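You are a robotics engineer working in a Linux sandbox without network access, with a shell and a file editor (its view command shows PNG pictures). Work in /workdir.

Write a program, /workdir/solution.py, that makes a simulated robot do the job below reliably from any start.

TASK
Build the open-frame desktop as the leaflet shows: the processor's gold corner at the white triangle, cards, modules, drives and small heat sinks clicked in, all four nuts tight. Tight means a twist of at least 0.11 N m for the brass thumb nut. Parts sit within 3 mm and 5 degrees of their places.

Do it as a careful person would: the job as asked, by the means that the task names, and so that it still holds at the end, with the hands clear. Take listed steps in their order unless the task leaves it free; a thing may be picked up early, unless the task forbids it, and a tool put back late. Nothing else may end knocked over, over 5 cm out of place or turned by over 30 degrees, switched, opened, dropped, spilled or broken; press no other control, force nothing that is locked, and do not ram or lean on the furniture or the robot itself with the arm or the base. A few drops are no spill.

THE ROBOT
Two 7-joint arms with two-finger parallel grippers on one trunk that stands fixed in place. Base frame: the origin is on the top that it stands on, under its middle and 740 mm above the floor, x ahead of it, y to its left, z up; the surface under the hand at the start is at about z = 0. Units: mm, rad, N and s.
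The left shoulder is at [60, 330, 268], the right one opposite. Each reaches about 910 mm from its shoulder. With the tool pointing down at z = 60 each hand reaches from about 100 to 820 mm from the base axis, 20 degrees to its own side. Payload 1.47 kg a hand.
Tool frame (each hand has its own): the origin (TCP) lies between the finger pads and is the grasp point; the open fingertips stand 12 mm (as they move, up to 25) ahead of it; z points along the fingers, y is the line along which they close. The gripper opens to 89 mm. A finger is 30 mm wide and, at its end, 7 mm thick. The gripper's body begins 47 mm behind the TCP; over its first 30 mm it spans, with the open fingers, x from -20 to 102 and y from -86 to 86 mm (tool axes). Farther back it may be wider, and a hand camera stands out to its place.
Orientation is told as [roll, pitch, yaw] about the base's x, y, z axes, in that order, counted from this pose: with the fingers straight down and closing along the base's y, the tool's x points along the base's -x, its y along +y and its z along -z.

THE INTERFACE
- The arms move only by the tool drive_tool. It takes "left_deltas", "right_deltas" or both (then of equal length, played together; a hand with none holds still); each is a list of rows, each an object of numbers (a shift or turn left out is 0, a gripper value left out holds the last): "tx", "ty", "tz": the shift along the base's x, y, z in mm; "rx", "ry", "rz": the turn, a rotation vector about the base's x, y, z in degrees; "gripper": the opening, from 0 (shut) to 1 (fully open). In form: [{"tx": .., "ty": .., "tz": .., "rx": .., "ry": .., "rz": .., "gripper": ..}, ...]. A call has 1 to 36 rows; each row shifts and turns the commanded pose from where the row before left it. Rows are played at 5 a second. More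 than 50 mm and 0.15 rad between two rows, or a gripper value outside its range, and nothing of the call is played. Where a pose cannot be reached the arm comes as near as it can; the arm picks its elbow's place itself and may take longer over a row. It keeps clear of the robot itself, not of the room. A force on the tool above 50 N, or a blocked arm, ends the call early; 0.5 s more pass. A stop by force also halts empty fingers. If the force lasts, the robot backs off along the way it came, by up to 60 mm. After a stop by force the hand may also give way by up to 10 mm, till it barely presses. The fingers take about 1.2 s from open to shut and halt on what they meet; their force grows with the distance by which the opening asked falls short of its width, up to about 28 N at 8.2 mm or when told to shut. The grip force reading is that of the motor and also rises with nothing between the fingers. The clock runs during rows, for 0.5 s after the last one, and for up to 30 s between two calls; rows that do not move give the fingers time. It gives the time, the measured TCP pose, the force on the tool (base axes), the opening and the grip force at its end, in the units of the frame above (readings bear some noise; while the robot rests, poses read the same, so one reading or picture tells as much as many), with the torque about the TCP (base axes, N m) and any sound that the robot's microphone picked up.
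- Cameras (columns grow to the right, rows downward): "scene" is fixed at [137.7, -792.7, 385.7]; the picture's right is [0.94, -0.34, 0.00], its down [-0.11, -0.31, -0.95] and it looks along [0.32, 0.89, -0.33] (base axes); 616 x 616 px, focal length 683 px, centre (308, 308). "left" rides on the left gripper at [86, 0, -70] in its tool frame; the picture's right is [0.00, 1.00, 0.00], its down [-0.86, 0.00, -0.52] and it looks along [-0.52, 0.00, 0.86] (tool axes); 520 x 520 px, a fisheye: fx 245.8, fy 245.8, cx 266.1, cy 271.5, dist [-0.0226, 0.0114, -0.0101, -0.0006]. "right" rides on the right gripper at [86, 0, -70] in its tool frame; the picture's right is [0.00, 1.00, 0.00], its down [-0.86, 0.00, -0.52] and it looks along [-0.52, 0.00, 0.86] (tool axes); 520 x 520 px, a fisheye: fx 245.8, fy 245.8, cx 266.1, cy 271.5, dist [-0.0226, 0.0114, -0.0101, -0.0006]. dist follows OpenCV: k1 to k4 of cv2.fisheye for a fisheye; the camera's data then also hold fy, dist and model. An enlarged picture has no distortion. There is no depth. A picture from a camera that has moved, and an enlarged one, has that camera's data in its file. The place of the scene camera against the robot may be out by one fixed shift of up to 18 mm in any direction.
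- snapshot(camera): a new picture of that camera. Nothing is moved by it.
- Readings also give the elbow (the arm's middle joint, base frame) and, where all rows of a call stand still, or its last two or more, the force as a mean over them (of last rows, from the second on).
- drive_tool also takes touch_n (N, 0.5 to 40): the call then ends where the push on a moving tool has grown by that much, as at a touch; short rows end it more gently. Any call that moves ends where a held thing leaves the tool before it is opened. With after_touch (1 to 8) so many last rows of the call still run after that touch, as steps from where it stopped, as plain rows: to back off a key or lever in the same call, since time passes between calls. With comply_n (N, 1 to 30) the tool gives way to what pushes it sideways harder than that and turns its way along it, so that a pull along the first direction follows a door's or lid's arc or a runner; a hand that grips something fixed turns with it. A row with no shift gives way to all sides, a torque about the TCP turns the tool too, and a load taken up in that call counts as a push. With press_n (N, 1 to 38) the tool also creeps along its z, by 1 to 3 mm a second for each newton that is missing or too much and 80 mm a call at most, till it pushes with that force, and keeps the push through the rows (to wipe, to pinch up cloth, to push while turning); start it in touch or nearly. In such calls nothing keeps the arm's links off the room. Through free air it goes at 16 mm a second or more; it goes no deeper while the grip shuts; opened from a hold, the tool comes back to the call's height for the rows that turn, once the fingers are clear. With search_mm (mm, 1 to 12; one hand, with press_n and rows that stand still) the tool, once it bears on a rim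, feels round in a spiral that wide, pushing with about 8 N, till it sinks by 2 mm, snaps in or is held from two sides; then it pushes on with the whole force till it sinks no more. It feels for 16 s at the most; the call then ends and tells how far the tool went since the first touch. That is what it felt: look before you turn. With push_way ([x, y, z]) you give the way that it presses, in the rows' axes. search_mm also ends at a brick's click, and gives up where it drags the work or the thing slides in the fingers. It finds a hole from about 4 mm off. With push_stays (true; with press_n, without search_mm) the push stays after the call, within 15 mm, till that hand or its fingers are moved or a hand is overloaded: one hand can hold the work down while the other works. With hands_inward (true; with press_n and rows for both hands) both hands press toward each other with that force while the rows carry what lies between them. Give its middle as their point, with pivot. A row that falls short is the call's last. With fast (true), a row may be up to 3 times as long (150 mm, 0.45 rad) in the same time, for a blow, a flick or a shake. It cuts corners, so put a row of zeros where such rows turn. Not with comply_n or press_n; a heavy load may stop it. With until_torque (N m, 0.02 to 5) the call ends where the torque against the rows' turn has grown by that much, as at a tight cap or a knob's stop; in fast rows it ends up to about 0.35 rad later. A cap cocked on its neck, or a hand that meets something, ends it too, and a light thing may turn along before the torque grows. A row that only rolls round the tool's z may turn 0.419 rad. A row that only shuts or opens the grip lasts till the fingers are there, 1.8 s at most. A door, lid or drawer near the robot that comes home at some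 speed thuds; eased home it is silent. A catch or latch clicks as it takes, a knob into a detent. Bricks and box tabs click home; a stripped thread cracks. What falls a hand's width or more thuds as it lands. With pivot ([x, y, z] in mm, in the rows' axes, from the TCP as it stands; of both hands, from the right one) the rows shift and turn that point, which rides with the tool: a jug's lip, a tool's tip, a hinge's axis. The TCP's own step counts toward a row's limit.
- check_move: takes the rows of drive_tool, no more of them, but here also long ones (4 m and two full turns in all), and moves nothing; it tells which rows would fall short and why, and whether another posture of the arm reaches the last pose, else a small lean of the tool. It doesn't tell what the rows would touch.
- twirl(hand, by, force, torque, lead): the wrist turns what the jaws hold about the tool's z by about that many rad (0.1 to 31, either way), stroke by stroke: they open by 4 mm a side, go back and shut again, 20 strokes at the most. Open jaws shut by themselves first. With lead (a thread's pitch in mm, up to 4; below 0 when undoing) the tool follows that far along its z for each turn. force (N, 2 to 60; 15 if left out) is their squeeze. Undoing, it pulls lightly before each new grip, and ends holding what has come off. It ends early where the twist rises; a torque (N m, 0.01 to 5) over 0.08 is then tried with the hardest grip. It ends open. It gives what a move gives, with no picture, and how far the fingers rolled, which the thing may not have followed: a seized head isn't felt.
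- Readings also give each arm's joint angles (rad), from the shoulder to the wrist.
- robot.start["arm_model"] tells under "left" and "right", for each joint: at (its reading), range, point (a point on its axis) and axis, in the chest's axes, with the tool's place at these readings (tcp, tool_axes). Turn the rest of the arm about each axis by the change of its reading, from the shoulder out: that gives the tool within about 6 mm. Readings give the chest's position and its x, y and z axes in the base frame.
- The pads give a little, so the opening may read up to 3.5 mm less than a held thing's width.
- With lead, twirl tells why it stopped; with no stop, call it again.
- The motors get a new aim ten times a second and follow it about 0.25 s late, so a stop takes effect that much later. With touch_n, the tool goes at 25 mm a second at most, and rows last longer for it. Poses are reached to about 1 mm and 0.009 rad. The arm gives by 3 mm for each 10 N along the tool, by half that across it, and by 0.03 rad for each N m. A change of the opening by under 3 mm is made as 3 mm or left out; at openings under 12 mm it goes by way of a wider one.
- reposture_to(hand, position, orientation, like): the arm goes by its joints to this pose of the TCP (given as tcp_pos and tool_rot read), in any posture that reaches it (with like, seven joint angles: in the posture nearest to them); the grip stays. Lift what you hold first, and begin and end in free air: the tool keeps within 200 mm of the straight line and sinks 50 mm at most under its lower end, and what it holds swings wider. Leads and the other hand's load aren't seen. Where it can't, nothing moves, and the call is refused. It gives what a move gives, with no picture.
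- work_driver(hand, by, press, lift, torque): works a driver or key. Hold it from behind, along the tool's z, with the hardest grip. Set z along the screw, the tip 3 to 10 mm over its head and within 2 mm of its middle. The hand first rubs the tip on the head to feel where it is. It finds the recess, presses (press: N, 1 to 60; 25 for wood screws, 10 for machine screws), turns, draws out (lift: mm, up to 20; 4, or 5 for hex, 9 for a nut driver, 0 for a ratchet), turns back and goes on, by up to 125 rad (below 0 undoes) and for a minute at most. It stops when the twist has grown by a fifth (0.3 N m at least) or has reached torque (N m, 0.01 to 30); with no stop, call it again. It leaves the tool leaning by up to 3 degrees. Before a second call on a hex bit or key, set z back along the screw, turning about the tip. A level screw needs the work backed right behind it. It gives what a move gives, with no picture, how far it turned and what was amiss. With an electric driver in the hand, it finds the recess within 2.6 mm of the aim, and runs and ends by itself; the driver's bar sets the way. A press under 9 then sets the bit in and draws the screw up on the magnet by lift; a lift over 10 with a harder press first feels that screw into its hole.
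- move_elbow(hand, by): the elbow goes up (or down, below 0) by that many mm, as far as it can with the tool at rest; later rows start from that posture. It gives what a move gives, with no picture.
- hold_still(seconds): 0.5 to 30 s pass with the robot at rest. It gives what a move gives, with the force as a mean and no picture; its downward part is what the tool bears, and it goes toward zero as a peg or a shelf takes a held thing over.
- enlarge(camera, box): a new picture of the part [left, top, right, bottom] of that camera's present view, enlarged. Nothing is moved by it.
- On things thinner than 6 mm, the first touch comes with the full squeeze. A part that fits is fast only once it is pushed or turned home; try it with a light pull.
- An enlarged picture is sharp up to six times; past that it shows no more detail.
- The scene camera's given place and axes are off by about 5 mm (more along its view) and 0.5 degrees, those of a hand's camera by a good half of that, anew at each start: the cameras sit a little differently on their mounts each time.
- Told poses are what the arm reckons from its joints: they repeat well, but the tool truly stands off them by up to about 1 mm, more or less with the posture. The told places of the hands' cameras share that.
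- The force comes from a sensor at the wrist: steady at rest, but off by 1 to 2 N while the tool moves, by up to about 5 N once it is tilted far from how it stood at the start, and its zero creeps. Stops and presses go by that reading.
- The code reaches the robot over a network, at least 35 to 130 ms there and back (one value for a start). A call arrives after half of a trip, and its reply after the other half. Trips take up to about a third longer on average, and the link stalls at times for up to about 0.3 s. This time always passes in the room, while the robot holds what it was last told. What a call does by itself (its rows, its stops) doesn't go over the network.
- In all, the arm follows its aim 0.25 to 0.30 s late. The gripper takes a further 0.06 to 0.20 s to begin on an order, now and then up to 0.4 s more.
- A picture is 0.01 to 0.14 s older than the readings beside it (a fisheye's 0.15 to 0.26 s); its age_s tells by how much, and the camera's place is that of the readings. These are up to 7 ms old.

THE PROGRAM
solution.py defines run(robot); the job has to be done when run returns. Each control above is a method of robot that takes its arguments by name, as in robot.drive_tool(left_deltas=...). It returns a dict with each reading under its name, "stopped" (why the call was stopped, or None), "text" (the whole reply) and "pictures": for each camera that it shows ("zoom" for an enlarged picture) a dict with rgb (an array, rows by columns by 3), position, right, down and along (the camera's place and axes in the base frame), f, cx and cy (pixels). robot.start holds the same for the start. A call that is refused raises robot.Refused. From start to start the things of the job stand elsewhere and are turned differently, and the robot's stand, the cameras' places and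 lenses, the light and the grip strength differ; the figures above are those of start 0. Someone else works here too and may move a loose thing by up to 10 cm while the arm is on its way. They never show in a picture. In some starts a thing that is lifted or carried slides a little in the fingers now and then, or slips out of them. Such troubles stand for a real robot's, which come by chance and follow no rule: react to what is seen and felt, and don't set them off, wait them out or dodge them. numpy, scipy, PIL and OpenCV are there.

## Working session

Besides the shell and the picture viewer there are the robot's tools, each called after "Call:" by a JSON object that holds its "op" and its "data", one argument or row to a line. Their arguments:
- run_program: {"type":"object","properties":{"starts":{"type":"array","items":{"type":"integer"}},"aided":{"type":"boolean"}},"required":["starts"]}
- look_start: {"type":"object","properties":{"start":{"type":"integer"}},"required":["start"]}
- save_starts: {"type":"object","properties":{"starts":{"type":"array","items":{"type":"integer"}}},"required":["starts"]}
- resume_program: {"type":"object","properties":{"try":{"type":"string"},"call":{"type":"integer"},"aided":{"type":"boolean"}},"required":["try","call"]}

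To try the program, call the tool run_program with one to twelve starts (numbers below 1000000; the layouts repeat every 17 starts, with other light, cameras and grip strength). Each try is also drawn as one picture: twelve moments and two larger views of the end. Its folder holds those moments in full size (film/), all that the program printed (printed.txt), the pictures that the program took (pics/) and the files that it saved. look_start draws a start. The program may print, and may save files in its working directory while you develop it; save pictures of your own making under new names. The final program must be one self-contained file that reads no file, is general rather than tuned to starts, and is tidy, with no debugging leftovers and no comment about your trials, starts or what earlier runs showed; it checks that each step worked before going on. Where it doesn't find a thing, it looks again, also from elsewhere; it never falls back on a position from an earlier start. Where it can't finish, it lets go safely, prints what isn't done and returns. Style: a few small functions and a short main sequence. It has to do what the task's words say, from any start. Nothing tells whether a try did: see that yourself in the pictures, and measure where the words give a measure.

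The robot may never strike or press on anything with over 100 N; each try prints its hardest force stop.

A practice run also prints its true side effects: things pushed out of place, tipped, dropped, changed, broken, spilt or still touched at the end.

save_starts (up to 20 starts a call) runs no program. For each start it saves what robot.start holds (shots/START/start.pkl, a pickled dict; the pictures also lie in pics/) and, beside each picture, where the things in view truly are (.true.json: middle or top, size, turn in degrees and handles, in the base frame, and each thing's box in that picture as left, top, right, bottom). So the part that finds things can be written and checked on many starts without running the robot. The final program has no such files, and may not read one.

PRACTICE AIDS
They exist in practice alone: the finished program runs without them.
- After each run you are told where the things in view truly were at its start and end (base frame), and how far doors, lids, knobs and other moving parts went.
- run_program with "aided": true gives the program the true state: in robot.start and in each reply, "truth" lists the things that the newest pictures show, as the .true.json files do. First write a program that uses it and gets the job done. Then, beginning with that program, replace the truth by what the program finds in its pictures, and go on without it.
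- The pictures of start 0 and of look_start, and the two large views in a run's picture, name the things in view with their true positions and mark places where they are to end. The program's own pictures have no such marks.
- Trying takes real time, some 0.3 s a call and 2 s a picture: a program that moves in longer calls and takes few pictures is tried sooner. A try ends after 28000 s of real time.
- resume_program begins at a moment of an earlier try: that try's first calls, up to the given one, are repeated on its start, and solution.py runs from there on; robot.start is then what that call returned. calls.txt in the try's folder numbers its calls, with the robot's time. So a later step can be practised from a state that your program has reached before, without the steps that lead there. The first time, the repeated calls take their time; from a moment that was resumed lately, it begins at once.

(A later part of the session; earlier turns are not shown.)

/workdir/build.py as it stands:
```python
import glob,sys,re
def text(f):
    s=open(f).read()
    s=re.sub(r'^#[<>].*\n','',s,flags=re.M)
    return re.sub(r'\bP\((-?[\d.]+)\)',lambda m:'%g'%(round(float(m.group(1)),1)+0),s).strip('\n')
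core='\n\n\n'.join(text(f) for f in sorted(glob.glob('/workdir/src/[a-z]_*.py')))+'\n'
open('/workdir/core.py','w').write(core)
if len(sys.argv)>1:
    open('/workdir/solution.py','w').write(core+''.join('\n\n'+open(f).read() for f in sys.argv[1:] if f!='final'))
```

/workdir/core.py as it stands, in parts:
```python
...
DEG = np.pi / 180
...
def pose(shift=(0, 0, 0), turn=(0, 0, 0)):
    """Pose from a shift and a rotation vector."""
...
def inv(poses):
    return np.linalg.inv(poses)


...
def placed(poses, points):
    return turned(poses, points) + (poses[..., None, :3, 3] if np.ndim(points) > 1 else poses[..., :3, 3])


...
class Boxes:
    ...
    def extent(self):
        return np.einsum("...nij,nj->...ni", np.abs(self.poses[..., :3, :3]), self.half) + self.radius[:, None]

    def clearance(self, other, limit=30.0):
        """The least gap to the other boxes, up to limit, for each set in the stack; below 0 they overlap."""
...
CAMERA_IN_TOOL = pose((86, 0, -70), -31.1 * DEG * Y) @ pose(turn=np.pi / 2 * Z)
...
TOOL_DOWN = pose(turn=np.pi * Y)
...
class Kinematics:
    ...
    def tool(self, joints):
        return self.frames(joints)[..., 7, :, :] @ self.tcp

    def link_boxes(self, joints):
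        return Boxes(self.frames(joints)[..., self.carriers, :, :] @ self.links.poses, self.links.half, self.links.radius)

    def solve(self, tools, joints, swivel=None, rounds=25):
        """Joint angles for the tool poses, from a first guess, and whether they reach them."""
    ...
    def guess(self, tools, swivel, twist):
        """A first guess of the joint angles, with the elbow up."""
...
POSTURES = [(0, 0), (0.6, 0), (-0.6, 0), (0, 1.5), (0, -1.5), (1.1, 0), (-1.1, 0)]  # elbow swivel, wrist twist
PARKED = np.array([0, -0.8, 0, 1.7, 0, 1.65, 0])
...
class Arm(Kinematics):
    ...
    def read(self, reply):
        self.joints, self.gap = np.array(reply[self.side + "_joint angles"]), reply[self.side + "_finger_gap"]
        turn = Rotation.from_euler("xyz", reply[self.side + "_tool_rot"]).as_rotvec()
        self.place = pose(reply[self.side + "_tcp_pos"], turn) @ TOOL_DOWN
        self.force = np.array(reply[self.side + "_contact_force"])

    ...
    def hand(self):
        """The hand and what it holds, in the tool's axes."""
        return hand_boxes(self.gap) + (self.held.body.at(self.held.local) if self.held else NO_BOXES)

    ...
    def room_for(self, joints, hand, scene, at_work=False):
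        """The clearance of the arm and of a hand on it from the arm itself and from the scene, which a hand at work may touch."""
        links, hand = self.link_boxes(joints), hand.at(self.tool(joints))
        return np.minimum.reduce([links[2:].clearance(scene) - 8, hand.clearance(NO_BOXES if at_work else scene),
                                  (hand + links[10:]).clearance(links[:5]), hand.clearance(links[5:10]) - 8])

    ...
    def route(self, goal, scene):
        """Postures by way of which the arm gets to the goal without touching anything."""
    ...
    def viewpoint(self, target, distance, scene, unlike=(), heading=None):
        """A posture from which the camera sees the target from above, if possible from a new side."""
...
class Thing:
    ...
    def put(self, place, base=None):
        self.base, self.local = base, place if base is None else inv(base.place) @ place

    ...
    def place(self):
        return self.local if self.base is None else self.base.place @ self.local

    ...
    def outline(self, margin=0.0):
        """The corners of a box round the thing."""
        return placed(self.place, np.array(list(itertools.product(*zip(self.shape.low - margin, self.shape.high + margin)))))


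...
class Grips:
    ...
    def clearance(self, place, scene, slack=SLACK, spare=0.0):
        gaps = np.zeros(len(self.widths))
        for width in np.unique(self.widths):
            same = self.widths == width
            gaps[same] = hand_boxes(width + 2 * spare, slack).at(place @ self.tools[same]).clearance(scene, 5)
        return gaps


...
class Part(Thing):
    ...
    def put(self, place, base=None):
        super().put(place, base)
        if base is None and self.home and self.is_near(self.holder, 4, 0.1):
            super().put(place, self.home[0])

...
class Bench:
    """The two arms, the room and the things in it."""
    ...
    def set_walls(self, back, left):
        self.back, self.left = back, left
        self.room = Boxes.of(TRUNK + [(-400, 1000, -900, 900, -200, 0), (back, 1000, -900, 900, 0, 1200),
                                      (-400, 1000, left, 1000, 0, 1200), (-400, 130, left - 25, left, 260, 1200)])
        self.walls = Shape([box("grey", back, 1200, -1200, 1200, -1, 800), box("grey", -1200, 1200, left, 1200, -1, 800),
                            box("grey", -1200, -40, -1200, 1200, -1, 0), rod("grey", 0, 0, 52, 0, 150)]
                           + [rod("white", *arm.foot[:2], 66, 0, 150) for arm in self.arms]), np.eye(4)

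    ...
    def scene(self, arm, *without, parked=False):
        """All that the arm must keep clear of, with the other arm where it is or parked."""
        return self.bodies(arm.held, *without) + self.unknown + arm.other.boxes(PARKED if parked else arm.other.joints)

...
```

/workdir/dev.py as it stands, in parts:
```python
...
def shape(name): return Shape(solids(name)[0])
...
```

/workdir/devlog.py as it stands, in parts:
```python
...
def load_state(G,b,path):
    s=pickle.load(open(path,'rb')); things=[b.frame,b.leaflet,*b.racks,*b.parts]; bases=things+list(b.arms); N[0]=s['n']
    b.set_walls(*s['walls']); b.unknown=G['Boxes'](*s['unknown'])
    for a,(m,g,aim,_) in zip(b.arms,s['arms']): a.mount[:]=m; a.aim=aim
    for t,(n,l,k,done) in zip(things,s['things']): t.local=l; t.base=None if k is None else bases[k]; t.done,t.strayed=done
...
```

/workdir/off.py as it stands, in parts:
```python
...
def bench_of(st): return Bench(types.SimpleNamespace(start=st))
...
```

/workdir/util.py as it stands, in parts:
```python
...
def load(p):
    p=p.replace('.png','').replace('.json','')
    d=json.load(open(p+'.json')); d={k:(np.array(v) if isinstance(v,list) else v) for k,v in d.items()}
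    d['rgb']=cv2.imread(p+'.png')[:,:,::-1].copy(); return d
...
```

```bash
cd /workdir; grep -n "twirl" runs/026_start*/dev.txt | grep -v "'strokes': 2}" | grep -v TEXT | sed -e "s/{'hand.*torque': 0.16}//" | cut -c1-330 | head -70
```

```text
runs/026_start63/dev.txt:389:  446 t907 twirl l  {hand: left, by: 2.6179938779914944, lead: 0.7, torque: 0.16} -> [264.1, 110.7, 101.4] F [0.2, -0.1, 0.3] g 27.6 {'stopped': 'the twist at the wrist rose to the torque asked for', 'fingers rolled': 1.728, 'strokes': 3} J [0.67, -0.37, 0.16, 2.81, 0.09, 0.7, -0.83] E [9.0, 360.0, 5
runs/026_start63/dev.txt:479:  517 t1196 twirl r  {hand: right, by: 2.6179938779914944, lead: 0.7, torque: 0.16} -> [255.3, 158.3, 98.7] F [0.7, -0.2, 0.0] g 26.8 {'stopped': 'the twist at the wrist rose to the torque asked for', 'fingers rolled': 2.199, 'strokes': 3} J [0.77, 0.38, 0.45, 1.99, -0.22, 0.82, 0.3] E [153.0, -208.0
runs/026_start63/dev.txt:652:  656 t1741 twirl r  {hand: right, by: 2.6179938779914944, lead: 0.7, torque: 0.16} -> [304.3, 167.0, 98.3] F [1.1, -0.2, 1.5] g 27.6 {'stopped': 'the twist at the wrist rose to the torque asked for', 'fingers rolled': 1.92, 'strokes': 3} J [0.88, 0.44, 0.27, 1.86, -0.16, 0.86, 0.94] E [159.0, -190.0
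runs/026_start64/dev.txt:370:  401 t836 twirl l  {hand: left, by: 2.6179938779914944, lead: 0.7, torque: 0.16} -> [306.5, 110.5, 96.9] F [0.3, 0.6, 0.5] g 27.7 {'fingers rolled': 2.618, 'strokes': 4} J [0.59, -0.25, 0.14, 2.72, 0.06, 0.66, -1.15] E [38.0, 336.0, 565.0]
runs/026_start65/dev.txt:339:  375 t790 twirl l  {hand: left, by: 2.6179938779914944, lead: 0.7, torque: 0.16} -> [337.5, 123.8, 100.2] F [-1.0, -0.2, 0.5] g 26.8 {'fingers rolled': 2.618, 'strokes': 3} J [0.52, -0.2, 0.12, 2.67, 0.04, 0.66, -1.42] E [50.0, 328.0, 566.0]
runs/026_start65/dev.txt:430:  448 t1101 twirl r  {hand: right, by: 2.6179938779914944, lead: 0.7, torque: 0.16} -> [388.2, 123.6, 101.7] F [0.0, 0.3, 0.3] g 26.8 {'stopped': 'the twist at the wrist rose to the torque asked for', 'fingers rolled': 1.71, 'strokes': 3} J [0.58, 0.47, 0.41, 1.83, -0.24, 0.88, -0.19] E [196.0, -216.
runs/026_start65/dev.txt:814:  931 t2256 twirl l  {hand: left, by: 2.6179938779914944, lead: 0.7, torque: 0.16} -> [336.3, 73.3, 102.4] F [-1.4, -0.5, 0.6] g 27.5 {'stopped': 'it turns too hard, or the strokes slip, at about 0.15 N', 'fingers rolled': 1.396, 'strokes': 3} J [0.5, -0.1, 0.25, 2.55, 0.04, 0.68, -0.66] E [72.0, 309
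runs/026_start66/dev.txt:417:  480 t960 twirl r  {hand: right, by: 2.6179938779914944, lead: 0.7, torque: 0.16} -> [368.7, 162.8, 102.1] F [-0.3, 0.1, 0.9] g 26.5 {'stopped': 'the twist at the wrist rose to the torque asked for', 'fingers rolled': 1.536, 'strokes': 4} J [0.84, 0.51, 0.2, 1.73, -0.13, 0.91, 0.93] E [177.0, -182.0
runs/026_start66/dev.txt:501:  548 t1225 twirl r  {hand: right, by: 2.6179938779914944, lead: 0.7, torque: 0.16} -> [419.1, 165.1, 101.6] F [0.0, 0.0, 0.9] g 27.7 {'stopped': 'the twist at the wrist rose to the torque asked for', 'fingers rolled': 1.92, 'strokes': 3} J [0.72, 0.62, 0.28, 1.58, -0.19, 0.97, 0.2] E [209.0, -180.0,
runs/026_start66/dev.txt:681:  694 t1813 twirl l  {hand: left, by: 2.6179938779914944, lead: 0.7, torque: 0.16} -> [420.4, 114.8, 102.4] F [1.3, 1.0, 0.1] g 26.9 {'fingers rolled': 2.618, 'strokes': 3} J [0.24, 0.04, 0.3, 2.4, -0.02, 0.71, -1.23] E [115.0, 301.0, 559.0]
runs/026_start67/dev.txt:605:  588 t1594 twirl l  {hand: left, by: 2.6179938779914944, lead: 0.7, torque: 0.16} -> [437.0, 121.0, 99.1] F [-0.8, -0.4, 0.2] g 27.6 {'stopped': 'it turns too hard, or the strokes slip, at about 0.15 N', 'fingers rolled': 1.396, 'strokes': 3} J [0.24, 0.08, 0.26, 2.36, -0.02, 0.7, -0.46] E [127.0, 2
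runs/026_start68/dev.txt:348:  384 t800 twirl l  {hand: left, by: 2.6179938779914944, lead: 0.7, torque: 0.16} -> [380.4, 144.7, 97.6] F [0.2, 0.0, 0.0] g 26.8 {'fingers rolled': 2.618, 'strokes': 5} J [0.4, -0.11, 0.12, 2.58, 0.03, 0.66, -1.86] E [76.0, 316.0, 565.0]
runs/026_start68/dev.txt:556:  590 t1398 twirl l  {hand: left, by: 2.6179938779914944, lead: 0.7, torque: 0.16} -> [378.8, 97.0, 101.5] F [-0.2, -0.3, 1.0] g 26.8 {'stopped': 'it turns too hard, or the strokes slip, at about 0.15 N', 'fingers rolled': 1.396, 'strokes': 3} J [0.39, -0.04, 0.24, 2.49, 0.02, 0.69, -0.85] E [91.0, 3
runs/026_start70/dev.txt:333:  369 t794 twirl r  {hand: right, by: 2.6179938779914944, lead: 0.7, torque: 0.16} -> [375.9, 167.9, 97.9] F [0.1, 0.2, 0.2] g 27.7 {'fingers rolled': 2.618, 'strokes': 3} J [0.94, 0.54, 0.08, 1.69, -0.05, 0.92, 1.47] E [172.0, -170.0, 492.0]
runs/026_start70/dev.txt:420:  439 t1104 twirl r  {hand: right, by: 2.6179938779914944, lead: 0.7, torque: 0.16} -> [425.1, 167.6, 100.1] F [0.5, 0.2, 0.5] g 28.0 {'stopped': 'the twist at the wrist rose to the torque asked for', 'fingers rolled': 1.71, 'strokes': 3} J [0.67, 0.65, 0.35, 1.54, -0.25, 0.99, -0.21] E [219.0, -182.
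runs/026_start71/dev.txt:336:  372 t796 twirl r  {hand: right, by: 2.6179938779914944, lead: 0.7, torque: 0.16} -> [380.3, 113.4, 97.3] F [0.7, -1.3, 1.0] g 27.6 {'stopped': 'the twist at the wrist rose to the torque asked for', 'fingers rolled': 1.85, 'strokes': 4} J [0.67, 0.42, 0.3, 1.9, -0.16, 0.84, 0.48] E [180.0, -215.0, 5
runs/026_start71/dev.txt:424:  444 t1068 twirl l  {hand: left, by: 2.6179938779914944, lead: 0.7, torque: 0.16} -> [429.5, 114.0, 99.0] F [-0.1, -0.3, 0.0] g 26.7 {'stopped': 'the twist at the wrist rose to the torque asked for', 'fingers rolled': 2.112, 'strokes': 3} J [0.28, 0.07, 0.25, 2.38, -0.02, 0.7, 0.1] E [124.0, 298.0, 
runs/026_start71/dev.txt:592:  581 t1599 twirl l  {hand: left, by: 2.6179938779914944, lead: 0.7, torque: 0.16} -> [430.6, 64.1, 98.2] F [0.1, 0.0, 0.5] g 27.6 {'stopped': 'the twist at the wrist rose to the torque asked for', 'fingers rolled': 1.868, 'strokes': 4} J [0.34, 0.16, 0.28, 2.26, -0.06, 0.74, 0.13] E [146.0, 284.0, 5
runs/026_start72/dev.txt:692:  740 t1868 twirl l  {hand: left, by: 2.6179938779914944, lead: 0.7, torque: 0.16} -> [434.8, 94.4, 100.3] F [0.4, 0.2, 0.0] g 26.9 {'stopped': 'it turns too hard, or the strokes slip, at about 0.15 N', 'fingers rolled': 1.92, 'strokes': 3} J [0.21, 0.11, 0.35, 2.32, -0.06, 0.71, -1.25] E [135.0, 295
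runs/026_start75/dev.txt:704:  760 t1765 twirl r  {hand: right, by: 2.6179938779914944, lead: 0.7, torque: 0.16} -> [328.8, 99.8, 100.4] F [0.0, -0.3, -0.3] g 26.9 {'stopped': 'the twist at the wrist rose to the torque asked for', 'fingers rolled': 2.094, 'strokes': 3} J [0.57, 0.32, 0.47, 2.07, -0.2, 0.79, -0.09] E [162.0, -237
runs/026_start75/dev.txt:785:  826 t2029 twirl r  {hand: right, by: 2.6179938779914944, lead: 0.7, torque: 0.16} -> [378.5, 102.6, 99.0] F [-0.4, -0.3, -0.4] g 27.6 {'stopped': 'the twist at the wrist rose to the torque asked for', 'fingers rolled': 1.082, 'strokes': 3} J [0.67, 0.39, 0.29, 1.94, -0.15, 0.83, 0.61] E [175.0, -22
runs/026_start76/dev.txt:432:  498 t946 twirl r  {hand: right, by: 2.6179938779914944, lead: 0.7, torque: 0.16} -> [376.9, 245.3, 98.1] F [0.2, -0.2, 0.1] g 27.6 {'stopped': 'the twist at the wrist rose to the torque asked for', 'fingers rolled': 1.449, 'strokes': 4} J [1.03, 0.78, 0.05, 1.3, -0.04, 1.07, 1.2] E [182.0, -120.0, 
runs/026_start76/dev.txt:516:  566 t1209 twirl r  {hand: right, by: 2.6179938779914944, lead: 0.7, torque: 0.16} -> [427.3, 242.2, 98.4] F [0.0, -0.3, -0.2] g 27.6 {'stopped': 'the twist at the wrist rose to the torque asked for', 'fingers rolled': 1.85, 'strokes': 3} J [0.87, 0.89, 0.22, 1.11, -0.19, 1.16, 0.08] E [218.0, -123.
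runs/026_start76/dev.txt:681:  700 t1725 twirl r  {hand: right, by: 2.6179938779914944, lead: 0.7, torque: 0.16} -> [425.8, 192.1, 98.3] F [-0.3, 0.0, 0.1] g 26.7 {'stopped': 'the twist at the wrist rose to the torque asked for', 'fingers rolled': 1.92, 'strokes': 3} J [0.92, 0.7, 0.05, 1.42, -0.03, 1.02, 1.2] E [197.0, -146.0, 
```

```bash
cd /workdir; sed -n 995,1030p runs/026_start70/dev.txt | cut -c1-260; grep -n "^walls" runs/026_start*/dev.txt; grep -n "^ *101[0-4]" runs/026_start70/calls.txt | cut -c1-400
```

```text
  fit take #992 q0.54 d [1.92, 2.72, 0.12] [-0.4, -0.1, 0.8] f249 err [-4.0, 3.6, -0.2]
  993 t2293 drive r 2x{tx: 2.3, ty: 12.56, tz: -17.92, rx: -0.55, ry: 0.12, rz: 0.74} {} -> [401.1, 79.5, 217.5] F [-0.2, 0.4, 0.5] g 22.7 
  994 t2296 drive r 12x{tx: -1.25, ty: 20.66, tz: -39.96} {touch_n: 5} -> [399.9, 99.3, 177.7] F [-0.2, 0.4, 0.4] g 22.7 
  995 t2297 drive r 1x{gripper: 0.0} {} -> [399.9, 99.0, 177.4] F [-0.6, -0.5, 0.4] g 15.1 
  996 t2298 drive l 1x{gripper: 0.62} {} -> [374.7, 141.7, 180.5] F [-0.5, 0.1, 0.2] g 56.0 
  997 t2300 drive l 4x{tx: 32.68, ty: 50.37, tz: 25.12, rx: -0.1, ry: -0.07} {} -> [407.6, 192.4, 206.0] F [-0.6, -0.1, 0.2] g 56.0 
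  fit check_hold #999 q0.53 d [0.5, 0.3, 0.69] [0.4, -0.2, -0.2] f215 err [-4.1, 3.5, -0.6]
choose graphics card right [(16.1, [6.0, -37.0, 56.0], [0.01, 0.0, -1.0], 0.0)] (0.0s)
  1000 t2306 repos l  {hand: left} -> [307.0, 330.7, 621.6] F [-0.3, 0.0, 0.3] g 56.0 
  1001 t2310 repos r  {hand: right} -> [373.2, 251.7, 164.9] F [-0.5, 0.0, -1.1] g 15.1 
  1002 t2311 repos r  {hand: right} -> [373.4, 251.5, 126.7] F [-0.4, -0.2, -1.0] g 15.1 
  fit check_hold #1004 q0.46 d [0.1, -0.83, -0.48] [-0.2, 0.2, 0.0] f214 err [3.8, 0.1, -1.8]
  fit check_frame #1006 q0.16 d [0.17, 1.48, 0.43] [0.1, 0.0, 0.2] f575 err 
  1007 t2318 repos r  {hand: right} -> [509.0, -61.5, 466.1] F [-0.3, 0.1, -1.0] g 15.1 
  1008 t2320 repos r  {hand: right} -> [306.8, -329.1, 619.6] F [-0.4, 0.1, -1.0] g 15.1 
  1009 t2322 repos l  {hand: left} -> [325.5, 177.7, 345.6] F [-0.8, 0.0, 0.5] g 56.0 
  1012 t2326 repos l  {hand: left} -> [420.0, 195.9, 516.5] F [-0.7, -0.4, 0.3] g 56.0 {'stopped': ' the arm was blocked (forearm on something outside); th', 'stopped (left hand)': 'the arm was blocked (forearm on something outside); the commanded pose is now 
  1013 t2328 repos l  {hand: left} -> [371.6, 144.0, 655.2] F [-0.7, -0.6, 0.4] g 56.0 
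  1014 t2330 repos l  {hand: left} -> [307.0, 330.8, 621.5] F [-0.7, 0.0, 0.4] g 56.0 
  1015 t2332 repos r  {hand: right} -> [361.0, -97.9, 558.0] F [-0.3, 0.0, -0.9] g 15.1 
  1016 t2334 repos r  {hand: right} -> [161.7, 145.3, 439.7] F [-0.1, -0.1, -1.0] g 15.1 
  1017 t2337 repos r  {hand: right} -> [259.0, 249.6, 311.4] F [-0.4, -0.2, -1.3] g 15.1 
follow frame [0.4, -1.0, -0.1, 0.0, 0.0, -0.2]
  1020 t2341 repos r  {hand: right} -> [375.1, 265.9, 181.6] F [-0.2, 0.0, -1.1] g 15.1 
  1021 t2342 repos r  {hand: right} -> [373.4, 250.8, 125.2] F [-0.4, 0.1, -1.2] g 15.1 
  fit check_hold #1023 q0.47 d [0.0, -0.24, -0.13] [0.1, -0.1, -0.2] f214 err [4.2, 0.5, -1.5]
  fit check_frame #1025 q0.16 d [-0.25, 1.17, 0.17] [0.0, -0.1, 0.2] f569 err 
  1026 t2349 drive r 7x{tx: -0.79, ty: 1.12, tz: -32.09, rx: -0.12, ry: -0.19, rz: 0.06} {touch_n: 4} -> [373.3, 251.7, 93.4] F [-0.4, 0.0, -0.7] g 15.1 
  fit check_hold #1028 q0.48 d [0.01, 0.02, -0.06] [-0.1, 0.2, 0.0] f213 err [4.1, 0.3, -0.9]
  fit check_frame #1030 q0.10 d [0.09, 0.11, 0.02] [0.0, 0.0, 0.0] f461 err 
  1031 t2354 drive r 3x{tx: 0.18, ty: 0.11, tz: -4.86, rx: 0.12, ry: 0.18, rz: -0.05} {touch_n: 4} -> [373.5, 252.3, 88.1] F [-0.2, 0.3, -0.8] g 15.1 
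HEIGHT feel [-0.4, 0.3, 8.6]
  1032 t2356 drive r 7x{tz: -16.65} {touch_n: 4} -> [373.5, 252.3, 79.0] F [-0.4, -0.4, 0.8] g 15.1 {'stopped': ' the force on the tool changed by as much as was asked;'}
HEIGHT feel [-0.5, 0.4, -0.4]
HEIGHT feel [-0.5, 0.4, -0.4]
  1033 t2357 drive r 1x{tz: -2.0} {} -> [373.5, 252.3, 78.9] F [-0.9, -1.1, 2.5] g 15.1 
runs/026_start63/dev.txt:51:walls 738.3571870661261 595.0
runs/026_start64/dev.txt:43:walls 735.2568509707634 594.0
runs/026_start65/dev.txt:46:walls 688.7815484442594 544.0
runs/026_start66/dev.txt:44:walls 700.7609192806614 595.0
runs/026_start67/dev.txt:46:walls 714.1202914845863 598.0
runs/026_start68/dev.txt:45:walls 739.501694054802 595.0
runs/026_start69/dev.txt:51:walls 737.8320329769125 695.0
runs/026_start70/dev.txt:45:walls 713.0972803066079 593.0
runs/026_start71/dev.txt:46:walls 712.0058561484741 544.0
runs/026_start72/dev.txt:47:walls 715.3750329515923 595.0
runs/026_start75/dev.txt:45:walls 689.5109299579209 594.0
runs/026_start76/dev.txt:45:walls 738.8638229916143 696.0
1010:1010 2323.0 s hold_still
1011:1011 2323.1 s enlarge
1012:1012 2326.0 s reposture_to
1013:1013 2328.0 s reposture_to
1014:1014 2330.0 s reposture_to
```

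View /workdir/runs/026_start70/film.png

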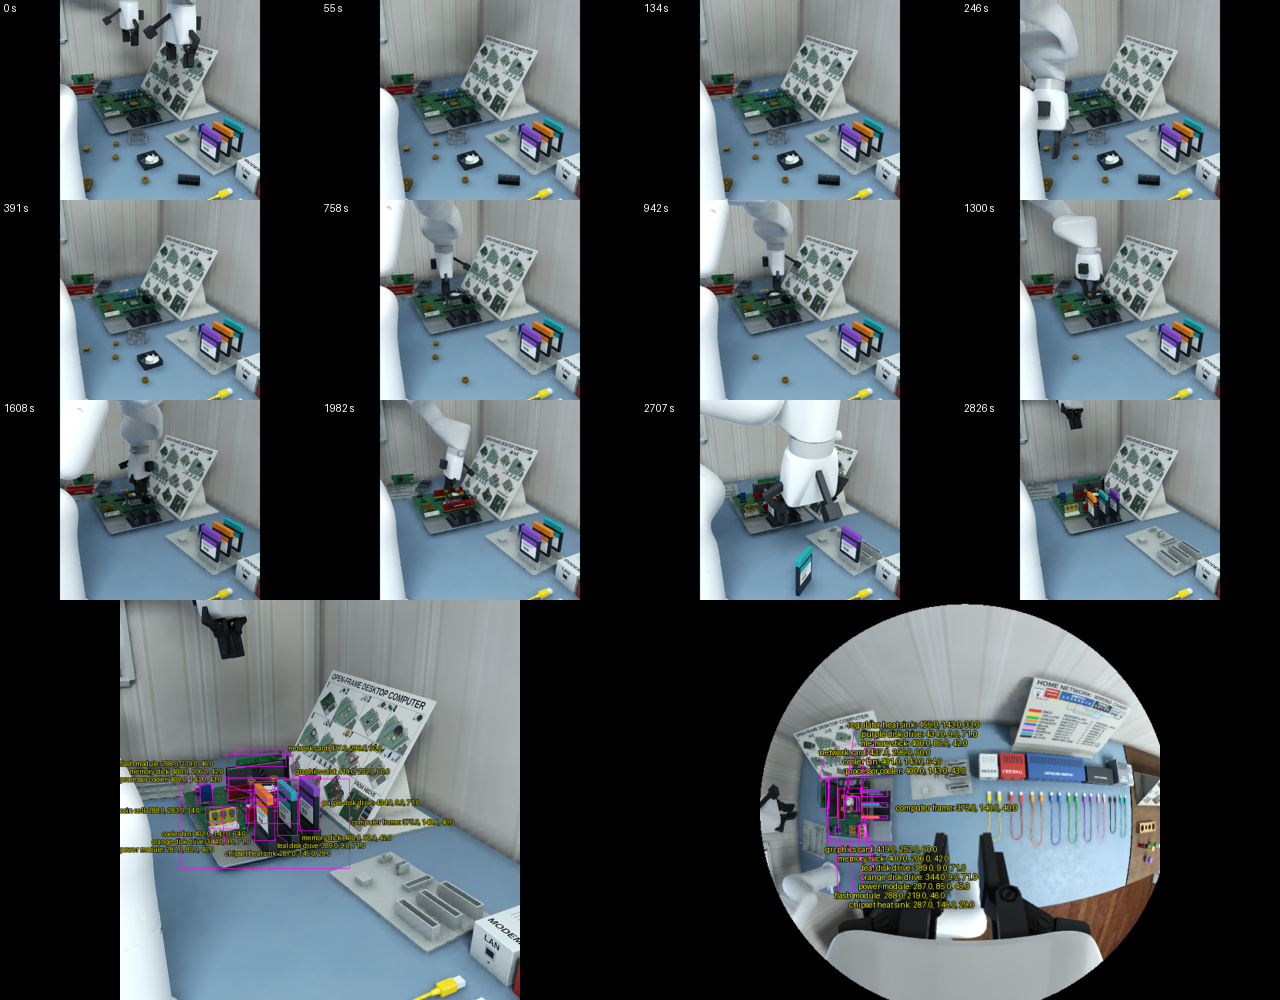

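```bash
cd /workdir; cat off.py | head -40; cat > t34.py <<'E'
from off import *
import pickle
for run,J in (('026_start70',[0.61,-0.98,0,2.62,1.54,-0.09,-0.93]),('026_start68',[2.01,-0.63,-1.44,2.49,-0.84,0.94,-3.05]),('026_start68',[1.98,-0.72,-1.35,2.47,-0.87,1.06,-3.01])):
    st=pickle.load(open(f'runs/{run}/start.pkl','rb'))
    class R: start=st
    b=Bench(R); s=pickle.load(open(f'runs/{run}/state_survey.pkl','rb')); b.set_walls(*s['walls'])
    a=b.arms[0]; L=a.link_boxes(np.array(J))
    print(run,s['walls'])
    for k in range(14):
        e=L[[k]].extent()[0]; c=L.poses[k,:3,3]
        print(k,np.round(c),'ymax %.0f'%(c[1]+e[1]),'xmin %.0f'%(c[0]-e[0]),'room %.0f'%L[[k]].clearance(b.room[3:],200))
E
python3 build.py; OMP_NUM_THREADS=1 python3 t34.py; ls runs/026_start70/pics | sed -n '1,8p'; ls runs/026_start70/film
```

```text
"""offline benches: live(run) from a try's pictures, old(s) from the stored layouts"""
from dev import *
import os,types,functools
from core import *
import core as C
def truth(s):
    T={}
    for f in glob.glob(f'/workdir/shots/{s%17}/pics/*.true.json'):
        for t in json.load(open(f))['things']: T[t['name'],tuple(t['centre'])]=t
    for t in data(s%17)['truth'].values(): T[t['name'],tuple(t['centre'])]=t
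    return list(T.values())
def err(T,p,place): return min([np.linalg.norm(placed(place,p.shape.middle)-t['centre']) for t in T if t['name'].endswith(p.name)] or [-1])
def bench_of(st): return Bench(types.SimpleNamespace(start=st))
def live(run,first=8,last=27):
    b=bench_of(pickle.load(open(f'/workdir/runs/{run}/start.pkl','rb'))); s=pickle.load(open(f'/workdir/runs/{run}/state_survey.pkl','rb'))
    b.set_walls(*s['walls'])
    for a,(m,g,_,_) in zip(b.arms,s['arms']): a.mount[:]=m
    for t,(n,l,k,d) in zip([b.frame,b.leaflet,*b.racks],s['things']): t.local=l
    calls=[l.split() for l in open(f'/workdir/runs/{run}/dev.txt') if ' repos ' in l]; V=[]
    for f in sorted(glob.glob(f'/workdir/runs/{run}/pics/*zoom*.png')):
        n=int(os.path.basename(f).split('_')[0])
        if n>s['n']: continue
        side=[c[3] for c in calls if int(c[0])<n][-1]; a=b.arms[side=='r']; V.append((n,View(load(f),a.mount,a.gains))); a.gains=V[-1][1].gains
    return b,[v for n,v in sorted(V,key=lambda x:x[0])][first:last]
def old(s):
    M=mounts(); D=data(s); b=bench_of(pickle.load(open(f'/workdir/shots/{s}/start.pkl','rb'))); L=pickle.load(open(f'/workdir/data/lay{s}.pkl','rb'))
    for t,p in zip([b.frame,b.leaflet,*b.racks],L): t.put(p)
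    V=[View(r[1],M[s,r[0]].copy(),riders=[(hand_shape(89),r[3])]) for r in D['survey']]
    b.set_walls(table_edge(V,0,b.leaflet.place[0,3]+120),table_edge(V,1,b.left-40)+6)
    return b,V
_sh={}
def shp(sol):
    k=pickle.dumps([r.round(2).tolist() for c,r in sol[:3]]+[len(sol)])
    if k not in _sh: _sh[k]=Shape([(c.replace('metal','steel'),r) for c,r in sol])
    return _sh[k]
def unpack(d):
    v=View.__new__(View); v.rgb=cv2.imdecode(d['jpg'],1); v.lens=d['lens']; v.told=d['told']; v.mount=d['mount']; v.gains=d['gains']; v.riders=[(shp(s),p) for s,p in d['riders']]; return v
def surveyed(s,racks=True):
    run=glob.glob(f'/workdir/runs/01[67]_start{s%17+17}')[0]
    b=bench_of(pickle.load(open(f'{run}/start.pkl','rb'))); st=pickle.load(open(f'{run}/state_survey.pkl','rb')); b.set_walls(*st['walls'])
026_start70 (np.float64(713.0972803066079), np.float64(593.0))
0 [ 60. 330. 110.] ymax 400 xmin -10 room -120
1 [ 60. 330.  -5.] ymax 406 xmin -16 room -86
2 [ 40. 302. 268.] ymax 397 xmin -47 room 171
3 [-25. 280. 296.] ymax 362 xmin -124 room 200
4 [-33. 349. 326.] ymax 440 xmin -116 room 128
5 [-74. 417. 375.] ymax 494 xmin -161 room 74
6 [-105.  470.  470.] ymax 571 xmin -198 room -3
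7 [-18. 485. 521.] ymax 546 xmin -90 room 22
8 [-15. 424. 546.] ymax 500 xmin -82 room 68
9 [ 14. 362. 542.] ymax 437 xmin -75 room 131
10 [138. 278. 474.] ymax 348 xmin 59 room 200
11 [187. 286. 529.] ymax 366 xmin 121 room 200
12 [238. 302. 529.] ymax 365 xmin 158 room 200
13 [218. 278. 528.] ymax 320 xmin 174 room 200
026_start68 (np.float64(739.501694054802), np.float64(595.0))
0 [ 60. 330. 110.] ymax 400 xmin -10 room -120
1 [ 60. 330.  -5.] ymax 406 xmin -16 room -86
2 [ 28. 345. 268.] ymax 426 xmin -70 room 144
3 [ -9. 395. 308.] ymax 487 xmin -75 room 83
4 [ 52. 402. 352.] ymax 479 xmin -39 room 91
5 [106. 429. 426.] ymax 508 xmin 44 room 62
6 [182. 474. 495.] ymax 571 xmin 97 room 24
7 [276. 467. 453.] ymax 537 xmin 193 room 58
8 [288. 406. 476.] ymax 477 xmin 221 room 118
9 [291. 339. 460.] ymax 424 xmin 230 room 171
10 [393. 248. 370.] ymax 324 xmin 341 room 200
11 [366. 167. 348.] ymax 255 xmin 286 room 200
12 [381. 130. 311.] ymax 172 xmin 339 room 200
13 [369. 159. 316.] ymax 199 xmin 329 room 200
026_start68 (np.float64(739.501694054802), np.float64(595.0))
0 [ 60. 330. 110.] ymax 400 xmin -10 room -120
1 [ 60. 330.  -5.] ymax 406 xmin -16 room -86
2 [ 28. 344. 268.] ymax 424 xmin -70 room 146
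3 [-10. 396. 305.] ymax 493 xmin -76 room 77
4 [ 53. 408. 347.] ymax 485 xmin -38 room 85
5 [108. 443. 416.] ymax 527 xmin 45 room 43
6 [185. 492. 481.] ymax 586 xmin 98 room 9
7 [280. 478. 443.] ymax 549 xmin 198 room 46
8 [289. 420. 472.] ymax 487 xmin 222 room 108
9 [291. 351. 464.] ymax 440 xmin 230 room 155
10 [393. 247. 389.] ymax 325 xmin 342 room 200
11 [363. 165. 370.] ymax 252 xmin 284 room 200
12 [377. 128. 333.] ymax 170 xmin 335 room 200
13 [366. 157. 338.] ymax 197 xmin 326 room 200
000_left.json
000_left.png
000_right.json
000_right.png
000_scene.json
000_scene.png
005_zoom.json
005_zoom.png
00_0s.png
01_55s.png
02_134s.png
03_246s.png
04_391s.png
05_758s.png
06_942s.png
07_1300s.png
08_1608s.png
09_1982s.png
10_2707s.png
11_2826s.png
```

```bash
cd /workdir; cat > t34.py <<'E'
from off import *
import pickle,devlog
run='026_start70'
b=bench_of(pickle.load(open(f'runs/{run}/start.pkl','rb'))); devlog.load_state(vars(C),b,f'runs/{run}/state_15.pkl')
l,r=b.arms; r.joints=PARKED; r.place=r.tool(PARKED); r.gap=15; l.gap=56
g=b.parts[15]; g.put(r.place@inv(pose((6,-37,56))@TOOL_DOWN),r); r.held=g
d=json.load(open(f'runs/{run}/pics/1011_zoom.json')); print(d)
sc=b.scene(l)
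for k in range(25):
    j0=l.viewpoint(b.frame.outline(14).mean(0),190+b.frame.shape.radius,sc); l.joints=j0
    class V: camera=l.tool(j0)@CAMERA_IN_TOOL
    try: j1=l.viewpoint(b.frame.outline(14).mean(0),190+b.frame.shape.radius,sc,[V])
    except Trouble as e: print(e); continue
    rt=l.route(j1,sc); P=np.vstack([np.linspace(a,c,30) for a,c in zip([j0]+rt,rt)])
    print(np.round(j0,2),np.round(j1,2),len(rt),np.round(l.tool(j0)[:3,3]),'room %.0f'%l.room_for(P,l.hand(),sc).min(),'ztop %.0f'%l.tool(P)[:,2,3].max())
    l.joints=PARKED
E
OMP_NUM_THREADS=1 python3 t34.py
```

```text
Traceback (most recent call last):
  File "/workdir/t34.py", line 7, in <module>
    d=json.load(open(f'runs/{run}/pics/1011_zoom.json')); print(d)
                ~~~~^^^^^^^^^^^^^^^^^^^^^^^^^^^^^^^^^^^
FileNotFoundError: [Errno 2] No such file or directory: 'runs/026_start70/pics/1011_zoom.json'
```

```bash
cd /workdir; ls runs/026_start70/pics | tail -5;  ls runs/026_start70/pics | wc; sed -i '/^d=json/d' t34.py; OMP_NUM_THREADS=1 python3 t34.py
```

```text
987_zoom.png
991_zoom.json
991_zoom.png
999_zoom.json
999_zoom.png
    512     512    7070
[ 0.3  -0.11  0.    1.81  0.18  1.62 -2.31] [-0.51 -0.5  -0.    2.43  0.64  1.52 -1.51] 1 [429. 168. 345.] room 22 ztop 345
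[ 0.42 -0.73 -0.    2.38  0.1   1.28 -0.3 ] [-0.48 -1.57 -0.02  2.92  0.58  1.56 -0.16] 1 [340. 182. 347.] room 22 ztop 347
[ 0.29 -0.79 -0.    2.43  0.2   1.28 -0.64] [ 0.03 -0.06 -0.    1.85  0.33  1.58 -0.04] 1 [338. 202. 343.] room 22 ztop 347
[ 0.6  -0.72  0.    2.37 -0.06  1.29  0.65] [ 1.1  -0.23 -0.    2.02 -0.35  1.5   0.2 ] 1 [330. 161. 348.] room 22 ztop 348
[ 0.35 -0.79 -0.    2.43  0.16  1.28 -0.7 ] [-0.04 -0.18  0.    1.98  0.39  1.53 -0.67] 1 [335. 194. 344.] room 22 ztop 344
[ 0.32 -0.69 -0.    2.36  0.18  1.31 -0.68] [ 0.02 -0.03 -0.    1.82  0.33  1.6  -0.16] 1 [350. 193. 346.] room 22 ztop 347
[ 0.35 -0.78 -0.    2.43  0.15  1.27 -0.42] [ 0.89 -0.05  0.    1.78 -0.21  1.58 -0.06] 1 [337. 194. 344.] room 22 ztop 351
[ 0.58 -0.74  0.    2.39 -0.03  1.27  0.08] [ 0.08 -0.04 -0.    1.81  0.3   1.59 -0.16] 1 [327. 162. 347.] room 22 ztop 348
[ 0.34 -0.72 -0.    2.38  0.17  1.3  -0.73] [-0.29 -0.12 -0.    2.04  0.53  1.59 -1.19] 1 [344. 191. 346.] room 22 ztop 346
[ 0.38 -0.77 -0.    2.41  0.13  1.28 -0.48] [-0.24 -0.32  0.    2.19  0.5   1.49 -0.54] 1 [337. 189. 345.] room 22 ztop 345
[ 0.81 -0.54  0.    2.23 -0.21  1.37  1.09] [ 0.2   0.31 -0.    1.36  0.19  1.85  1.72] 1 [327. 117. 347.] room 22 ztop 352
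[ 0.55 -0.68  0.    2.34 -0.01  1.29  0.2 ] [ 1.49 -0.38  0.    2.31 -0.59  1.52  1.31] 1 [340. 162. 349.] room 22 ztop 349
[ 0.37 -0.8  -0.    2.44  0.15  1.27 -0.57] [-0.05 -0.09  0.    1.91  0.39  1.57 -0.36] 1 [332. 193. 344.] room 22 ztop 344
[ 0.5  -0.84 -0.    2.46  0.04  1.25 -0.12] [-0.08 -0.3   0.    2.11  0.4   1.47 -0.05] 1 [321. 179. 345.] room 21 ztop 345
[ 0.51 -0.82 -0.    2.45  0.03  1.25 -0.06] [ 0.   -0.11  0.    1.9   0.35  1.56 -0.18] 1 [322. 176. 345.] room 21 ztop 346
[ 0.36 -0.77 -0.    2.42  0.15  1.28 -0.59] [ 1.06 -0.38 -0.    2.14 -0.31  1.44 -0.71] 1 [337. 191. 345.] room 22 ztop 345
[ 0.45 -0.77 -0.    2.41  0.08  1.27 -0.34] [-0.24 -1.58 -0.01  2.9   0.47  1.45  0.18] 1 [332. 180. 346.] room 22 ztop 346
[ 0.66 -0.62  0.    2.29 -0.1   1.32  0.72] [ 1.38 -0.28  0.    2.18 -0.53  1.52  0.98] 1 [337. 145. 349.] room 22 ztop 349
[ 0.34 -0.73 -0.    2.38  0.17  1.3  -0.73] [-0.22 -1.27 -0.01  2.78  0.48  1.38  0.06] 1 [343. 192. 345.] room 22 ztop 345
[ 0.31 -0.72 -0.    2.38  0.19  1.3  -0.75] [ 1.01 -0.29 -0.    2.05 -0.27  1.48 -0.92] 1 [346. 196. 345.] room 22 ztop 345
[ 0.33 -0.8  -0.    2.44  0.17  1.28 -0.59] [ 1.13 -0.59  0.    2.34 -0.36  1.38 -0.48] 2 [335. 198. 344.] room 22 ztop 344
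[ 0.5  -0.83 -0.    2.46  0.05  1.25 -0.28] [ 1.1  -0.24 -0.    2.03 -0.33  1.5  -0.38] 1 [321. 178. 345.] room 21 ztop 345
[ 0.5  -0.84 -0.    2.46  0.04  1.25 -0.16] [ 0.31  0.19 -0.    1.49  0.16  1.73 -0.21] 1 [321. 178. 344.] room 21 ztop 366
[ 0.36 -0.79 -0.    2.43  0.14  1.27 -0.3 ] [ 0.91 -0.39 -0.    2.12 -0.2   1.43 -0.99] 1 [335. 194. 344.] room 22 ztop 344
[ 0.33 -0.75 -0.    2.4   0.18  1.3  -0.85] [ 0.14  0.29 -0.    1.43  0.29  1.8  -0.83] 1 [340. 194. 345.] room 22 ztop 361
```

```bash
cd /workdir; cat > t35.py <<'E'
exec(open('t34.py').read().split('for k in range(25)')[0])
print(l.limits)
j0=np.array([0.48,-0.82,0,2.45,0.05,1.26,-0.2]); jb=np.array([0.61,-0.98,0,2.62,1.54,-0.09,-0.93]); target=b.frame.outline(14).mean(0)
for f in (0.4,0.45,0.48,0.5,0.52,0.55,0.6,1):
    g=j0+(jb-j0)/f; t=l.tool(g); cam=t@CAMERA_IN_TOOL
    print(f,np.round(g,2),np.round(t[:3,3]),np.round(placed(inv(cam@pose(turn=16*DEG*X)),target)),190+b.frame.shape.radius)
g=j0+(jb-j0)/0.5; t=l.tool(g)[None]
for sw,tw in POSTURES:
    j,ok=l.solve(t,l.guess(t,sw,tw),sw); print(sw,tw,np.round(j,2),ok,np.round(l.room_for(j,l.hand(),sc)))
E
OMP_NUM_THREADS=1 python3 t35.py
```

```text
[[-3.05433 -2.02458 -3.05433 -0.05236 -3.05433 -1.65806 -3.05433]
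 [ 3.05433  2.05949  3.05433  3.15905  3.05433  3.10669  3.05433]]
0.4 [ 0.8  -1.22  0.    2.88  3.77 -2.12 -2.02] [-92. 341. 345.] [ 289. -376. -197.] 409.4310825749169
0.45 [ 0.77 -1.18  0.    2.83  3.36 -1.74 -1.82] [ -2. 320. 264.] [ 380. -228.  115.] 409.4310825749169
0.48 [ 0.75 -1.15  0.    2.8   3.15 -1.55 -1.72] [ 65. 321. 243.] [ 347. -115.  243.] 409.4310825749169
0.5 [ 0.74 -1.14  0.    2.79  3.03 -1.44 -1.66] [109. 324. 240.] [306. -43. 303.] 409.4310825749169
0.52 [ 0.73 -1.13  0.    2.78  2.92 -1.34 -1.6 ] [150. 327. 243.] [257.  23. 345.] 409.4310825749169
0.55 [ 0.72 -1.11  0.    2.76  2.76 -1.19 -1.53] [206. 331. 256.] [179. 109. 381.] 409.4310825749169
0.6 [ 0.7  -1.09  0.    2.73  2.53 -0.99 -1.42] [280. 331. 294.] [ 59. 219. 391.] 409.4310825749169
1 [ 0.61 -0.98  0.    2.62  1.54 -0.09 -0.93] [420. 198. 515.] [-217.  488.  227.] 409.4310825749169
0 0 [[ 0.69 -1.88  0.02  2.88 -0.1   2.08  1.36]] [ True] [-77.]
0.6 0 [[-0.1  -1.92  0.09  2.88  0.06  2.06  0.63]] [ True] [-57.]
-0.6 0 [[ 1.46 -1.88 -0.05  2.85 -0.2   2.2   2.09]] [ True] [-120.]
0 1.5 [[ 0.41 -1.89  0.05  2.88 -0.05  2.06  1.1 ]] [ True] [-57.]
0 -1.5 [[ 0.88 -1.87  0.    2.87 -0.13  2.1   1.54]] [ True] [-89.]
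1.1 0 [[-0.39 -1.94  0.1   2.88  0.11  2.08  0.37]] [ True] [-57.]
-1.1 0 [[ 1.8  -1.89 -0.07  2.83 -0.21  2.26  2.42]] [ True] [-95.]
```

```bash
cd /workdir; python3 lg.py 026_start66 0 -v | cut -c1-200 | head -32; python3 lg.py 026_start69 0 -v | cut -c1-200 | head -20; for s in 63 64 65 67 68 70 71 72 75 76; do grep -m2 "choose processor" runs/026_start$s/dev.txt | tail -1 | cut -c1-150; done
```

```text
## 026_start66
 0 processor
STATE 0 call 88 real 756 cpu 134
search processor r22 q0.31 at [482.8,-162.5,22.1] up [0.0,0.0,1.0] err [-0.2,0.5,2.1] (2.3s)
choose processor left [(30.8,[0.0,0.0,26.0],[0.0,0.0,-1.0],1.4)] (0.4s)
  97 t179 drive l 1x{gripper: 0.44} {} -> [306.3,330.8,620.7] F [0.3,-0.8,0.6] g 38.6 
  fit take #101 q0.56 d [1.59,-0.14,-0.05] [0.1,-0.1,0.1] f1482 err [1.4,0.4,2.0]
  102 t185 drive l 2x{tx: 1.49,ty: -0.36,tz: -20.05,rx: 0.14,ry: -0.1,rz: 0.13} {} -> [484.0,-162.1,91.0] F [0.8,-0.2,0.1] g 38.6 
  103 t188 drive l 11x{tx: 0.12,tz: -43.5} {touch_n: 5} -> [483.7,-161.8,47.1] F [0.9,-0.1,0.4] g 38.6 
  104 t189 drive l 1x{gripper: 0.39} {} -> [483.7,-161.8,47.0] F [0.8,-0.1,0.4] g 34.7 
  105 t190 drive l 3x{tz: -4.5} {touch_n: 4} -> [484.2,-162.2,43.7] F [1.0,-0.4,2.4] g 34.7 
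  106 t192 drive l 1x{gripper: 0.0} {} -> [483.9,-162.6,44.5] F [-0.3,0.7,4.7] g 30.8 
  107 t194 drive l 5x{tx: -0.48,ty: 0.03,tz: 23.57,rx: -0.03,ry: -0.25,rz: -0.14} {touch_n: np.float64(9.240227214061104)} -> [483.5,-161.7,66.3] F [1.0,-0.4,-0.2] g 30.8 
  108 t195 drive l 3x{tz: 38.0} {} -> [483.0,-162.3,103.9] F [1.2,-0.1,-0.2] g 30.8 
  fit check_hold #110 q0.40 d [0.14,-0.38,0.54] [0.2,-1.3,0.0] f890 err [0.5,0.1,1.5]
choose processor left [(31.8,[0.0,-1.0,25.0],[0.0,0.02,-1.0],0.0),(37.2,[5.0,0.0,-5.0],[-0.71,0.0,0.71],4.4),(30.8,[0.0,0.0,26.0],[0.0,0.0,-1.0],9.4)] (14.0s)
  fit check_hold #113 q0.34 d [-0.06,0.06,0.07] [0.0,-0.2,0.0] f901 err [1.1,1.4,0.4]
  114 t212 drive r 1x{gripper: 0.51} {} -> [307.1,-329.7,620.4] F [-0.8,-0.6,0.8] g 45.2 
  fit take #117 q0.64 d [-1.22,-0.62,0.61] [-0.6,-0.3,0.8] f1451 err [-0.2,0.7,1.0]
  118 t217 drive r 2x{tx: -2.2,ty: 18.36,tz: -4.97,rx: -0.8,ry: -0.33,rz: 0.67} {} -> [396.8,-195.9,170.7] F [1.2,-3.0,1.3] g 45.2 
  119 t220 drive r 12x{tx: -2.94,ty: 42.51,tz: -14.47} {touch_n: 5} -> [394.5,-153.5,157.2] F [1.1,-3.1,1.3] g 45.2 
  120 t221 drive r 1x{gripper: 0.0} {} -> [394.6,-153.5,157.1] F [1.0,-2.8,1.5] g 37.1 
  121 t222 drive l 1x{gripper: 0.44} {} -> [399.9,-123.8,163.6] F [1.1,0.4,0.2] g 38.6 
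  122 t224 drive l 4x{tx: 13.47,ty: 57.89,tz: 25.8,rx: -0.17,ry: -0.15} {} -> [413.2,-65.6,189.9] F [1.0,0.3,0.0] g 38.6 
  fit check_hold #124 q0.69 d [0.24,0.0,-0.17] [-0.2,0.0,-0.3] f908 err [0.4,0.6,1.0]
choose processor right [(38.1,[6.0,0.0,-5.0],[-0.71,0.0,0.71],0.0),(30.8,[0.0,0.0,26.0],[0.0,0.0,-1.0],4.8)] (0.3s)
  fit check_hold #128 q0.78 d [0.13,0.0,-0.34] [-0.2,0.0,-0.1] f906 err [-0.6,0.2,1.3]
  129 t235 drive l 1x{gripper: 0.44} {} -> [306.6,330.0,620.5] F [0.8,-0.8,0.6] g 38.6 
  fit take #133 q0.31 d [-0.04,0.66,-1.04] [0.2,0.1,-0.4] f1482 err [-0.5,0.9,0.3]
  134 t243 drive l 2x{tx: 9.67,ty: -16.32,tz: -6.63,rx: 0.28,ry: 0.13,rz: -0.21} {} -> [327.0,-59.8,202.7] F [0.7,-0.2,0.8] g 38.6 
  135 t246 drive l 11x{tx: 20.4,ty: -36.0,tz: -13.41} {touch_n: 5} -> [347.5,-96.9,188.7] F [0.9,-0.6,0.6] g 38.6 
  136 t246 drive l 1x{gripper: 0.39} {} -> [347.3,-97.0,188.7] F [0.9,-0.6,0.8] g 34.7 
## 026_start69
 0 processor
STATE 0 call 93 real 757 cpu 131
search processor r22 q0.54 at [440.9,-79.0,20.9] up [0.01,0.0,1.0] err [-0.1,0.0,0.9] (1.4s)
choose processor right [(30.8,[0.0,0.0,26.0],[0.0,0.0,-1.0],1.4)] (0.4s)
  101 t192 drive r 1x{gripper: 0.44} {} -> [377.3,-120.2,185.6] F [0.1,-0.2,-0.6] g 38.8 
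  fit take #104 q0.59 d [-0.1,0.11,0.0] [0.2,0.0,0.0] f1480 err [-0.2,0.2,0.9]
  105 t197 drive r 2x{tx: -0.06,ty: -0.21,tz: -20.0,rx: 0.17,ry: -0.04,rz: 0.02} {} -> [440.2,-77.8,90.1] F [0.2,0.0,-0.2] g 38.8 
  106 t200 drive r 11x{tx: 0.23,ty: -0.12,tz: -43.5} {touch_n: 5} -> [440.5,-77.7,46.2] F [0.2,0.1,-0.5] g 38.8 
  107 t201 drive r 1x{gripper: 0.39} {} -> [440.5,-77.8,46.1] F [0.1,0.0,-0.5] g 34.8 
  108 t202 drive r 3x{tx: 0.02,ty: -0.01,tz: -4.5} {touch_n: 4} -> [440.7,-78.0,41.6] F [0.3,-0.3,0.0] g 34.8 
  109 t203 drive r 1x{gripper: 0.0} {} -> [440.6,-78.1,41.7] F [-0.2,-0.8,0.1] g 33.2 
  110 t205 drive r 5x{tx: -0.1,ty: 0.69,tz: 21.89,rx: -0.09,ry: -0.23,rz: 0.16} {touch_n: np.float64(4.940227214061102)} -> [440.6,-78.2,63.1] F [-0.1,-0.2,-0.5] g 33.2 
  111 t206 drive r 3x{tz: 38.0} {} -> [439.8,-77.6,102.0] F [-0.1,-0.1,-0.7] g 33.2 
  fit check_hold #113 q0.06 d [-0.96,0.19,-1.69] [0.0,-0.3,0.4] f907 err [-1.9,1.0,-2.4]
choose processor right [(34.2,[0.0,0.0,23.0],[0.0,0.0,-1.0],0.0),(37.2,[0.0,0.0,6.0],[0.0,0.0,1.0],4.2),(30.8,[0.0,0.0,26.0],[0.0,0.0,-1.0],9.1)] (9.7s)
  fit check_hold #118 q0.04 d [-0.53,0.26,-1.2] [-0.1,-0.1,-0.1] f909 err [1.6,2.8,0.7]
  119 t226 drive l 1x{gripper: 0.51} {} -> [308.0,330.0,620.2] F [0.8,0.2,0.4] g 44.8 
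  fit take #122 q0.80 d [-0.52,-2.64,-0.66] [-11.0,4.1,-20.0] f1245 err [1.2,1.4,0.5]
take TROUBLE the processor is no longer where it was
choose processor right [(31.8, [0.0, 0.0, 26.0], [0.01, -0.01, -1.0], 0.0)] (0.0s)
choose processor right [(31.7, [1.0, 0.0, 27.0], [0.01, -0.01, -1.0], 0.0)] (0.0s)
choose processor right [(31.8, [1.0, 0.0, 26.0], [0.0, 0.0, -1.0], 0.0)] (0.1s)
choose processor left [(31.9, [1.0, 0.0, 27.0], [0.0, 0.0, -1.0], 0.0)] (0.1s)
choose processor left [(31.8, [0.0, 0.0, 26.0], [0.0, 0.02, -1.0], 0.0)] (0.1s)
choose processor right [(31.8, [0.0, 0.0, 26.0], [0.0, 0.0, -1.0], 0.0)] (0.1s)
choose processor right [(31.9, [1.0, 0.0, 26.0], [0.0, 0.0, -1.0], 0.0)] (0.1s)
choose processor left [(31.7, [0.0, 0.0, 26.0], [0.01, 0.0, -1.0], 0.0)] (0.1s)
choose processor right [(32.2, [1.0, 0.0, 27.0], [0.0, 0.01, -1.0], 0.0)] (0.0s)
choose processor right [(31.7, [0.0, 0.0, 26.0], [0.01, 0.0, -1.0], 0.0)] (0.1s)
```

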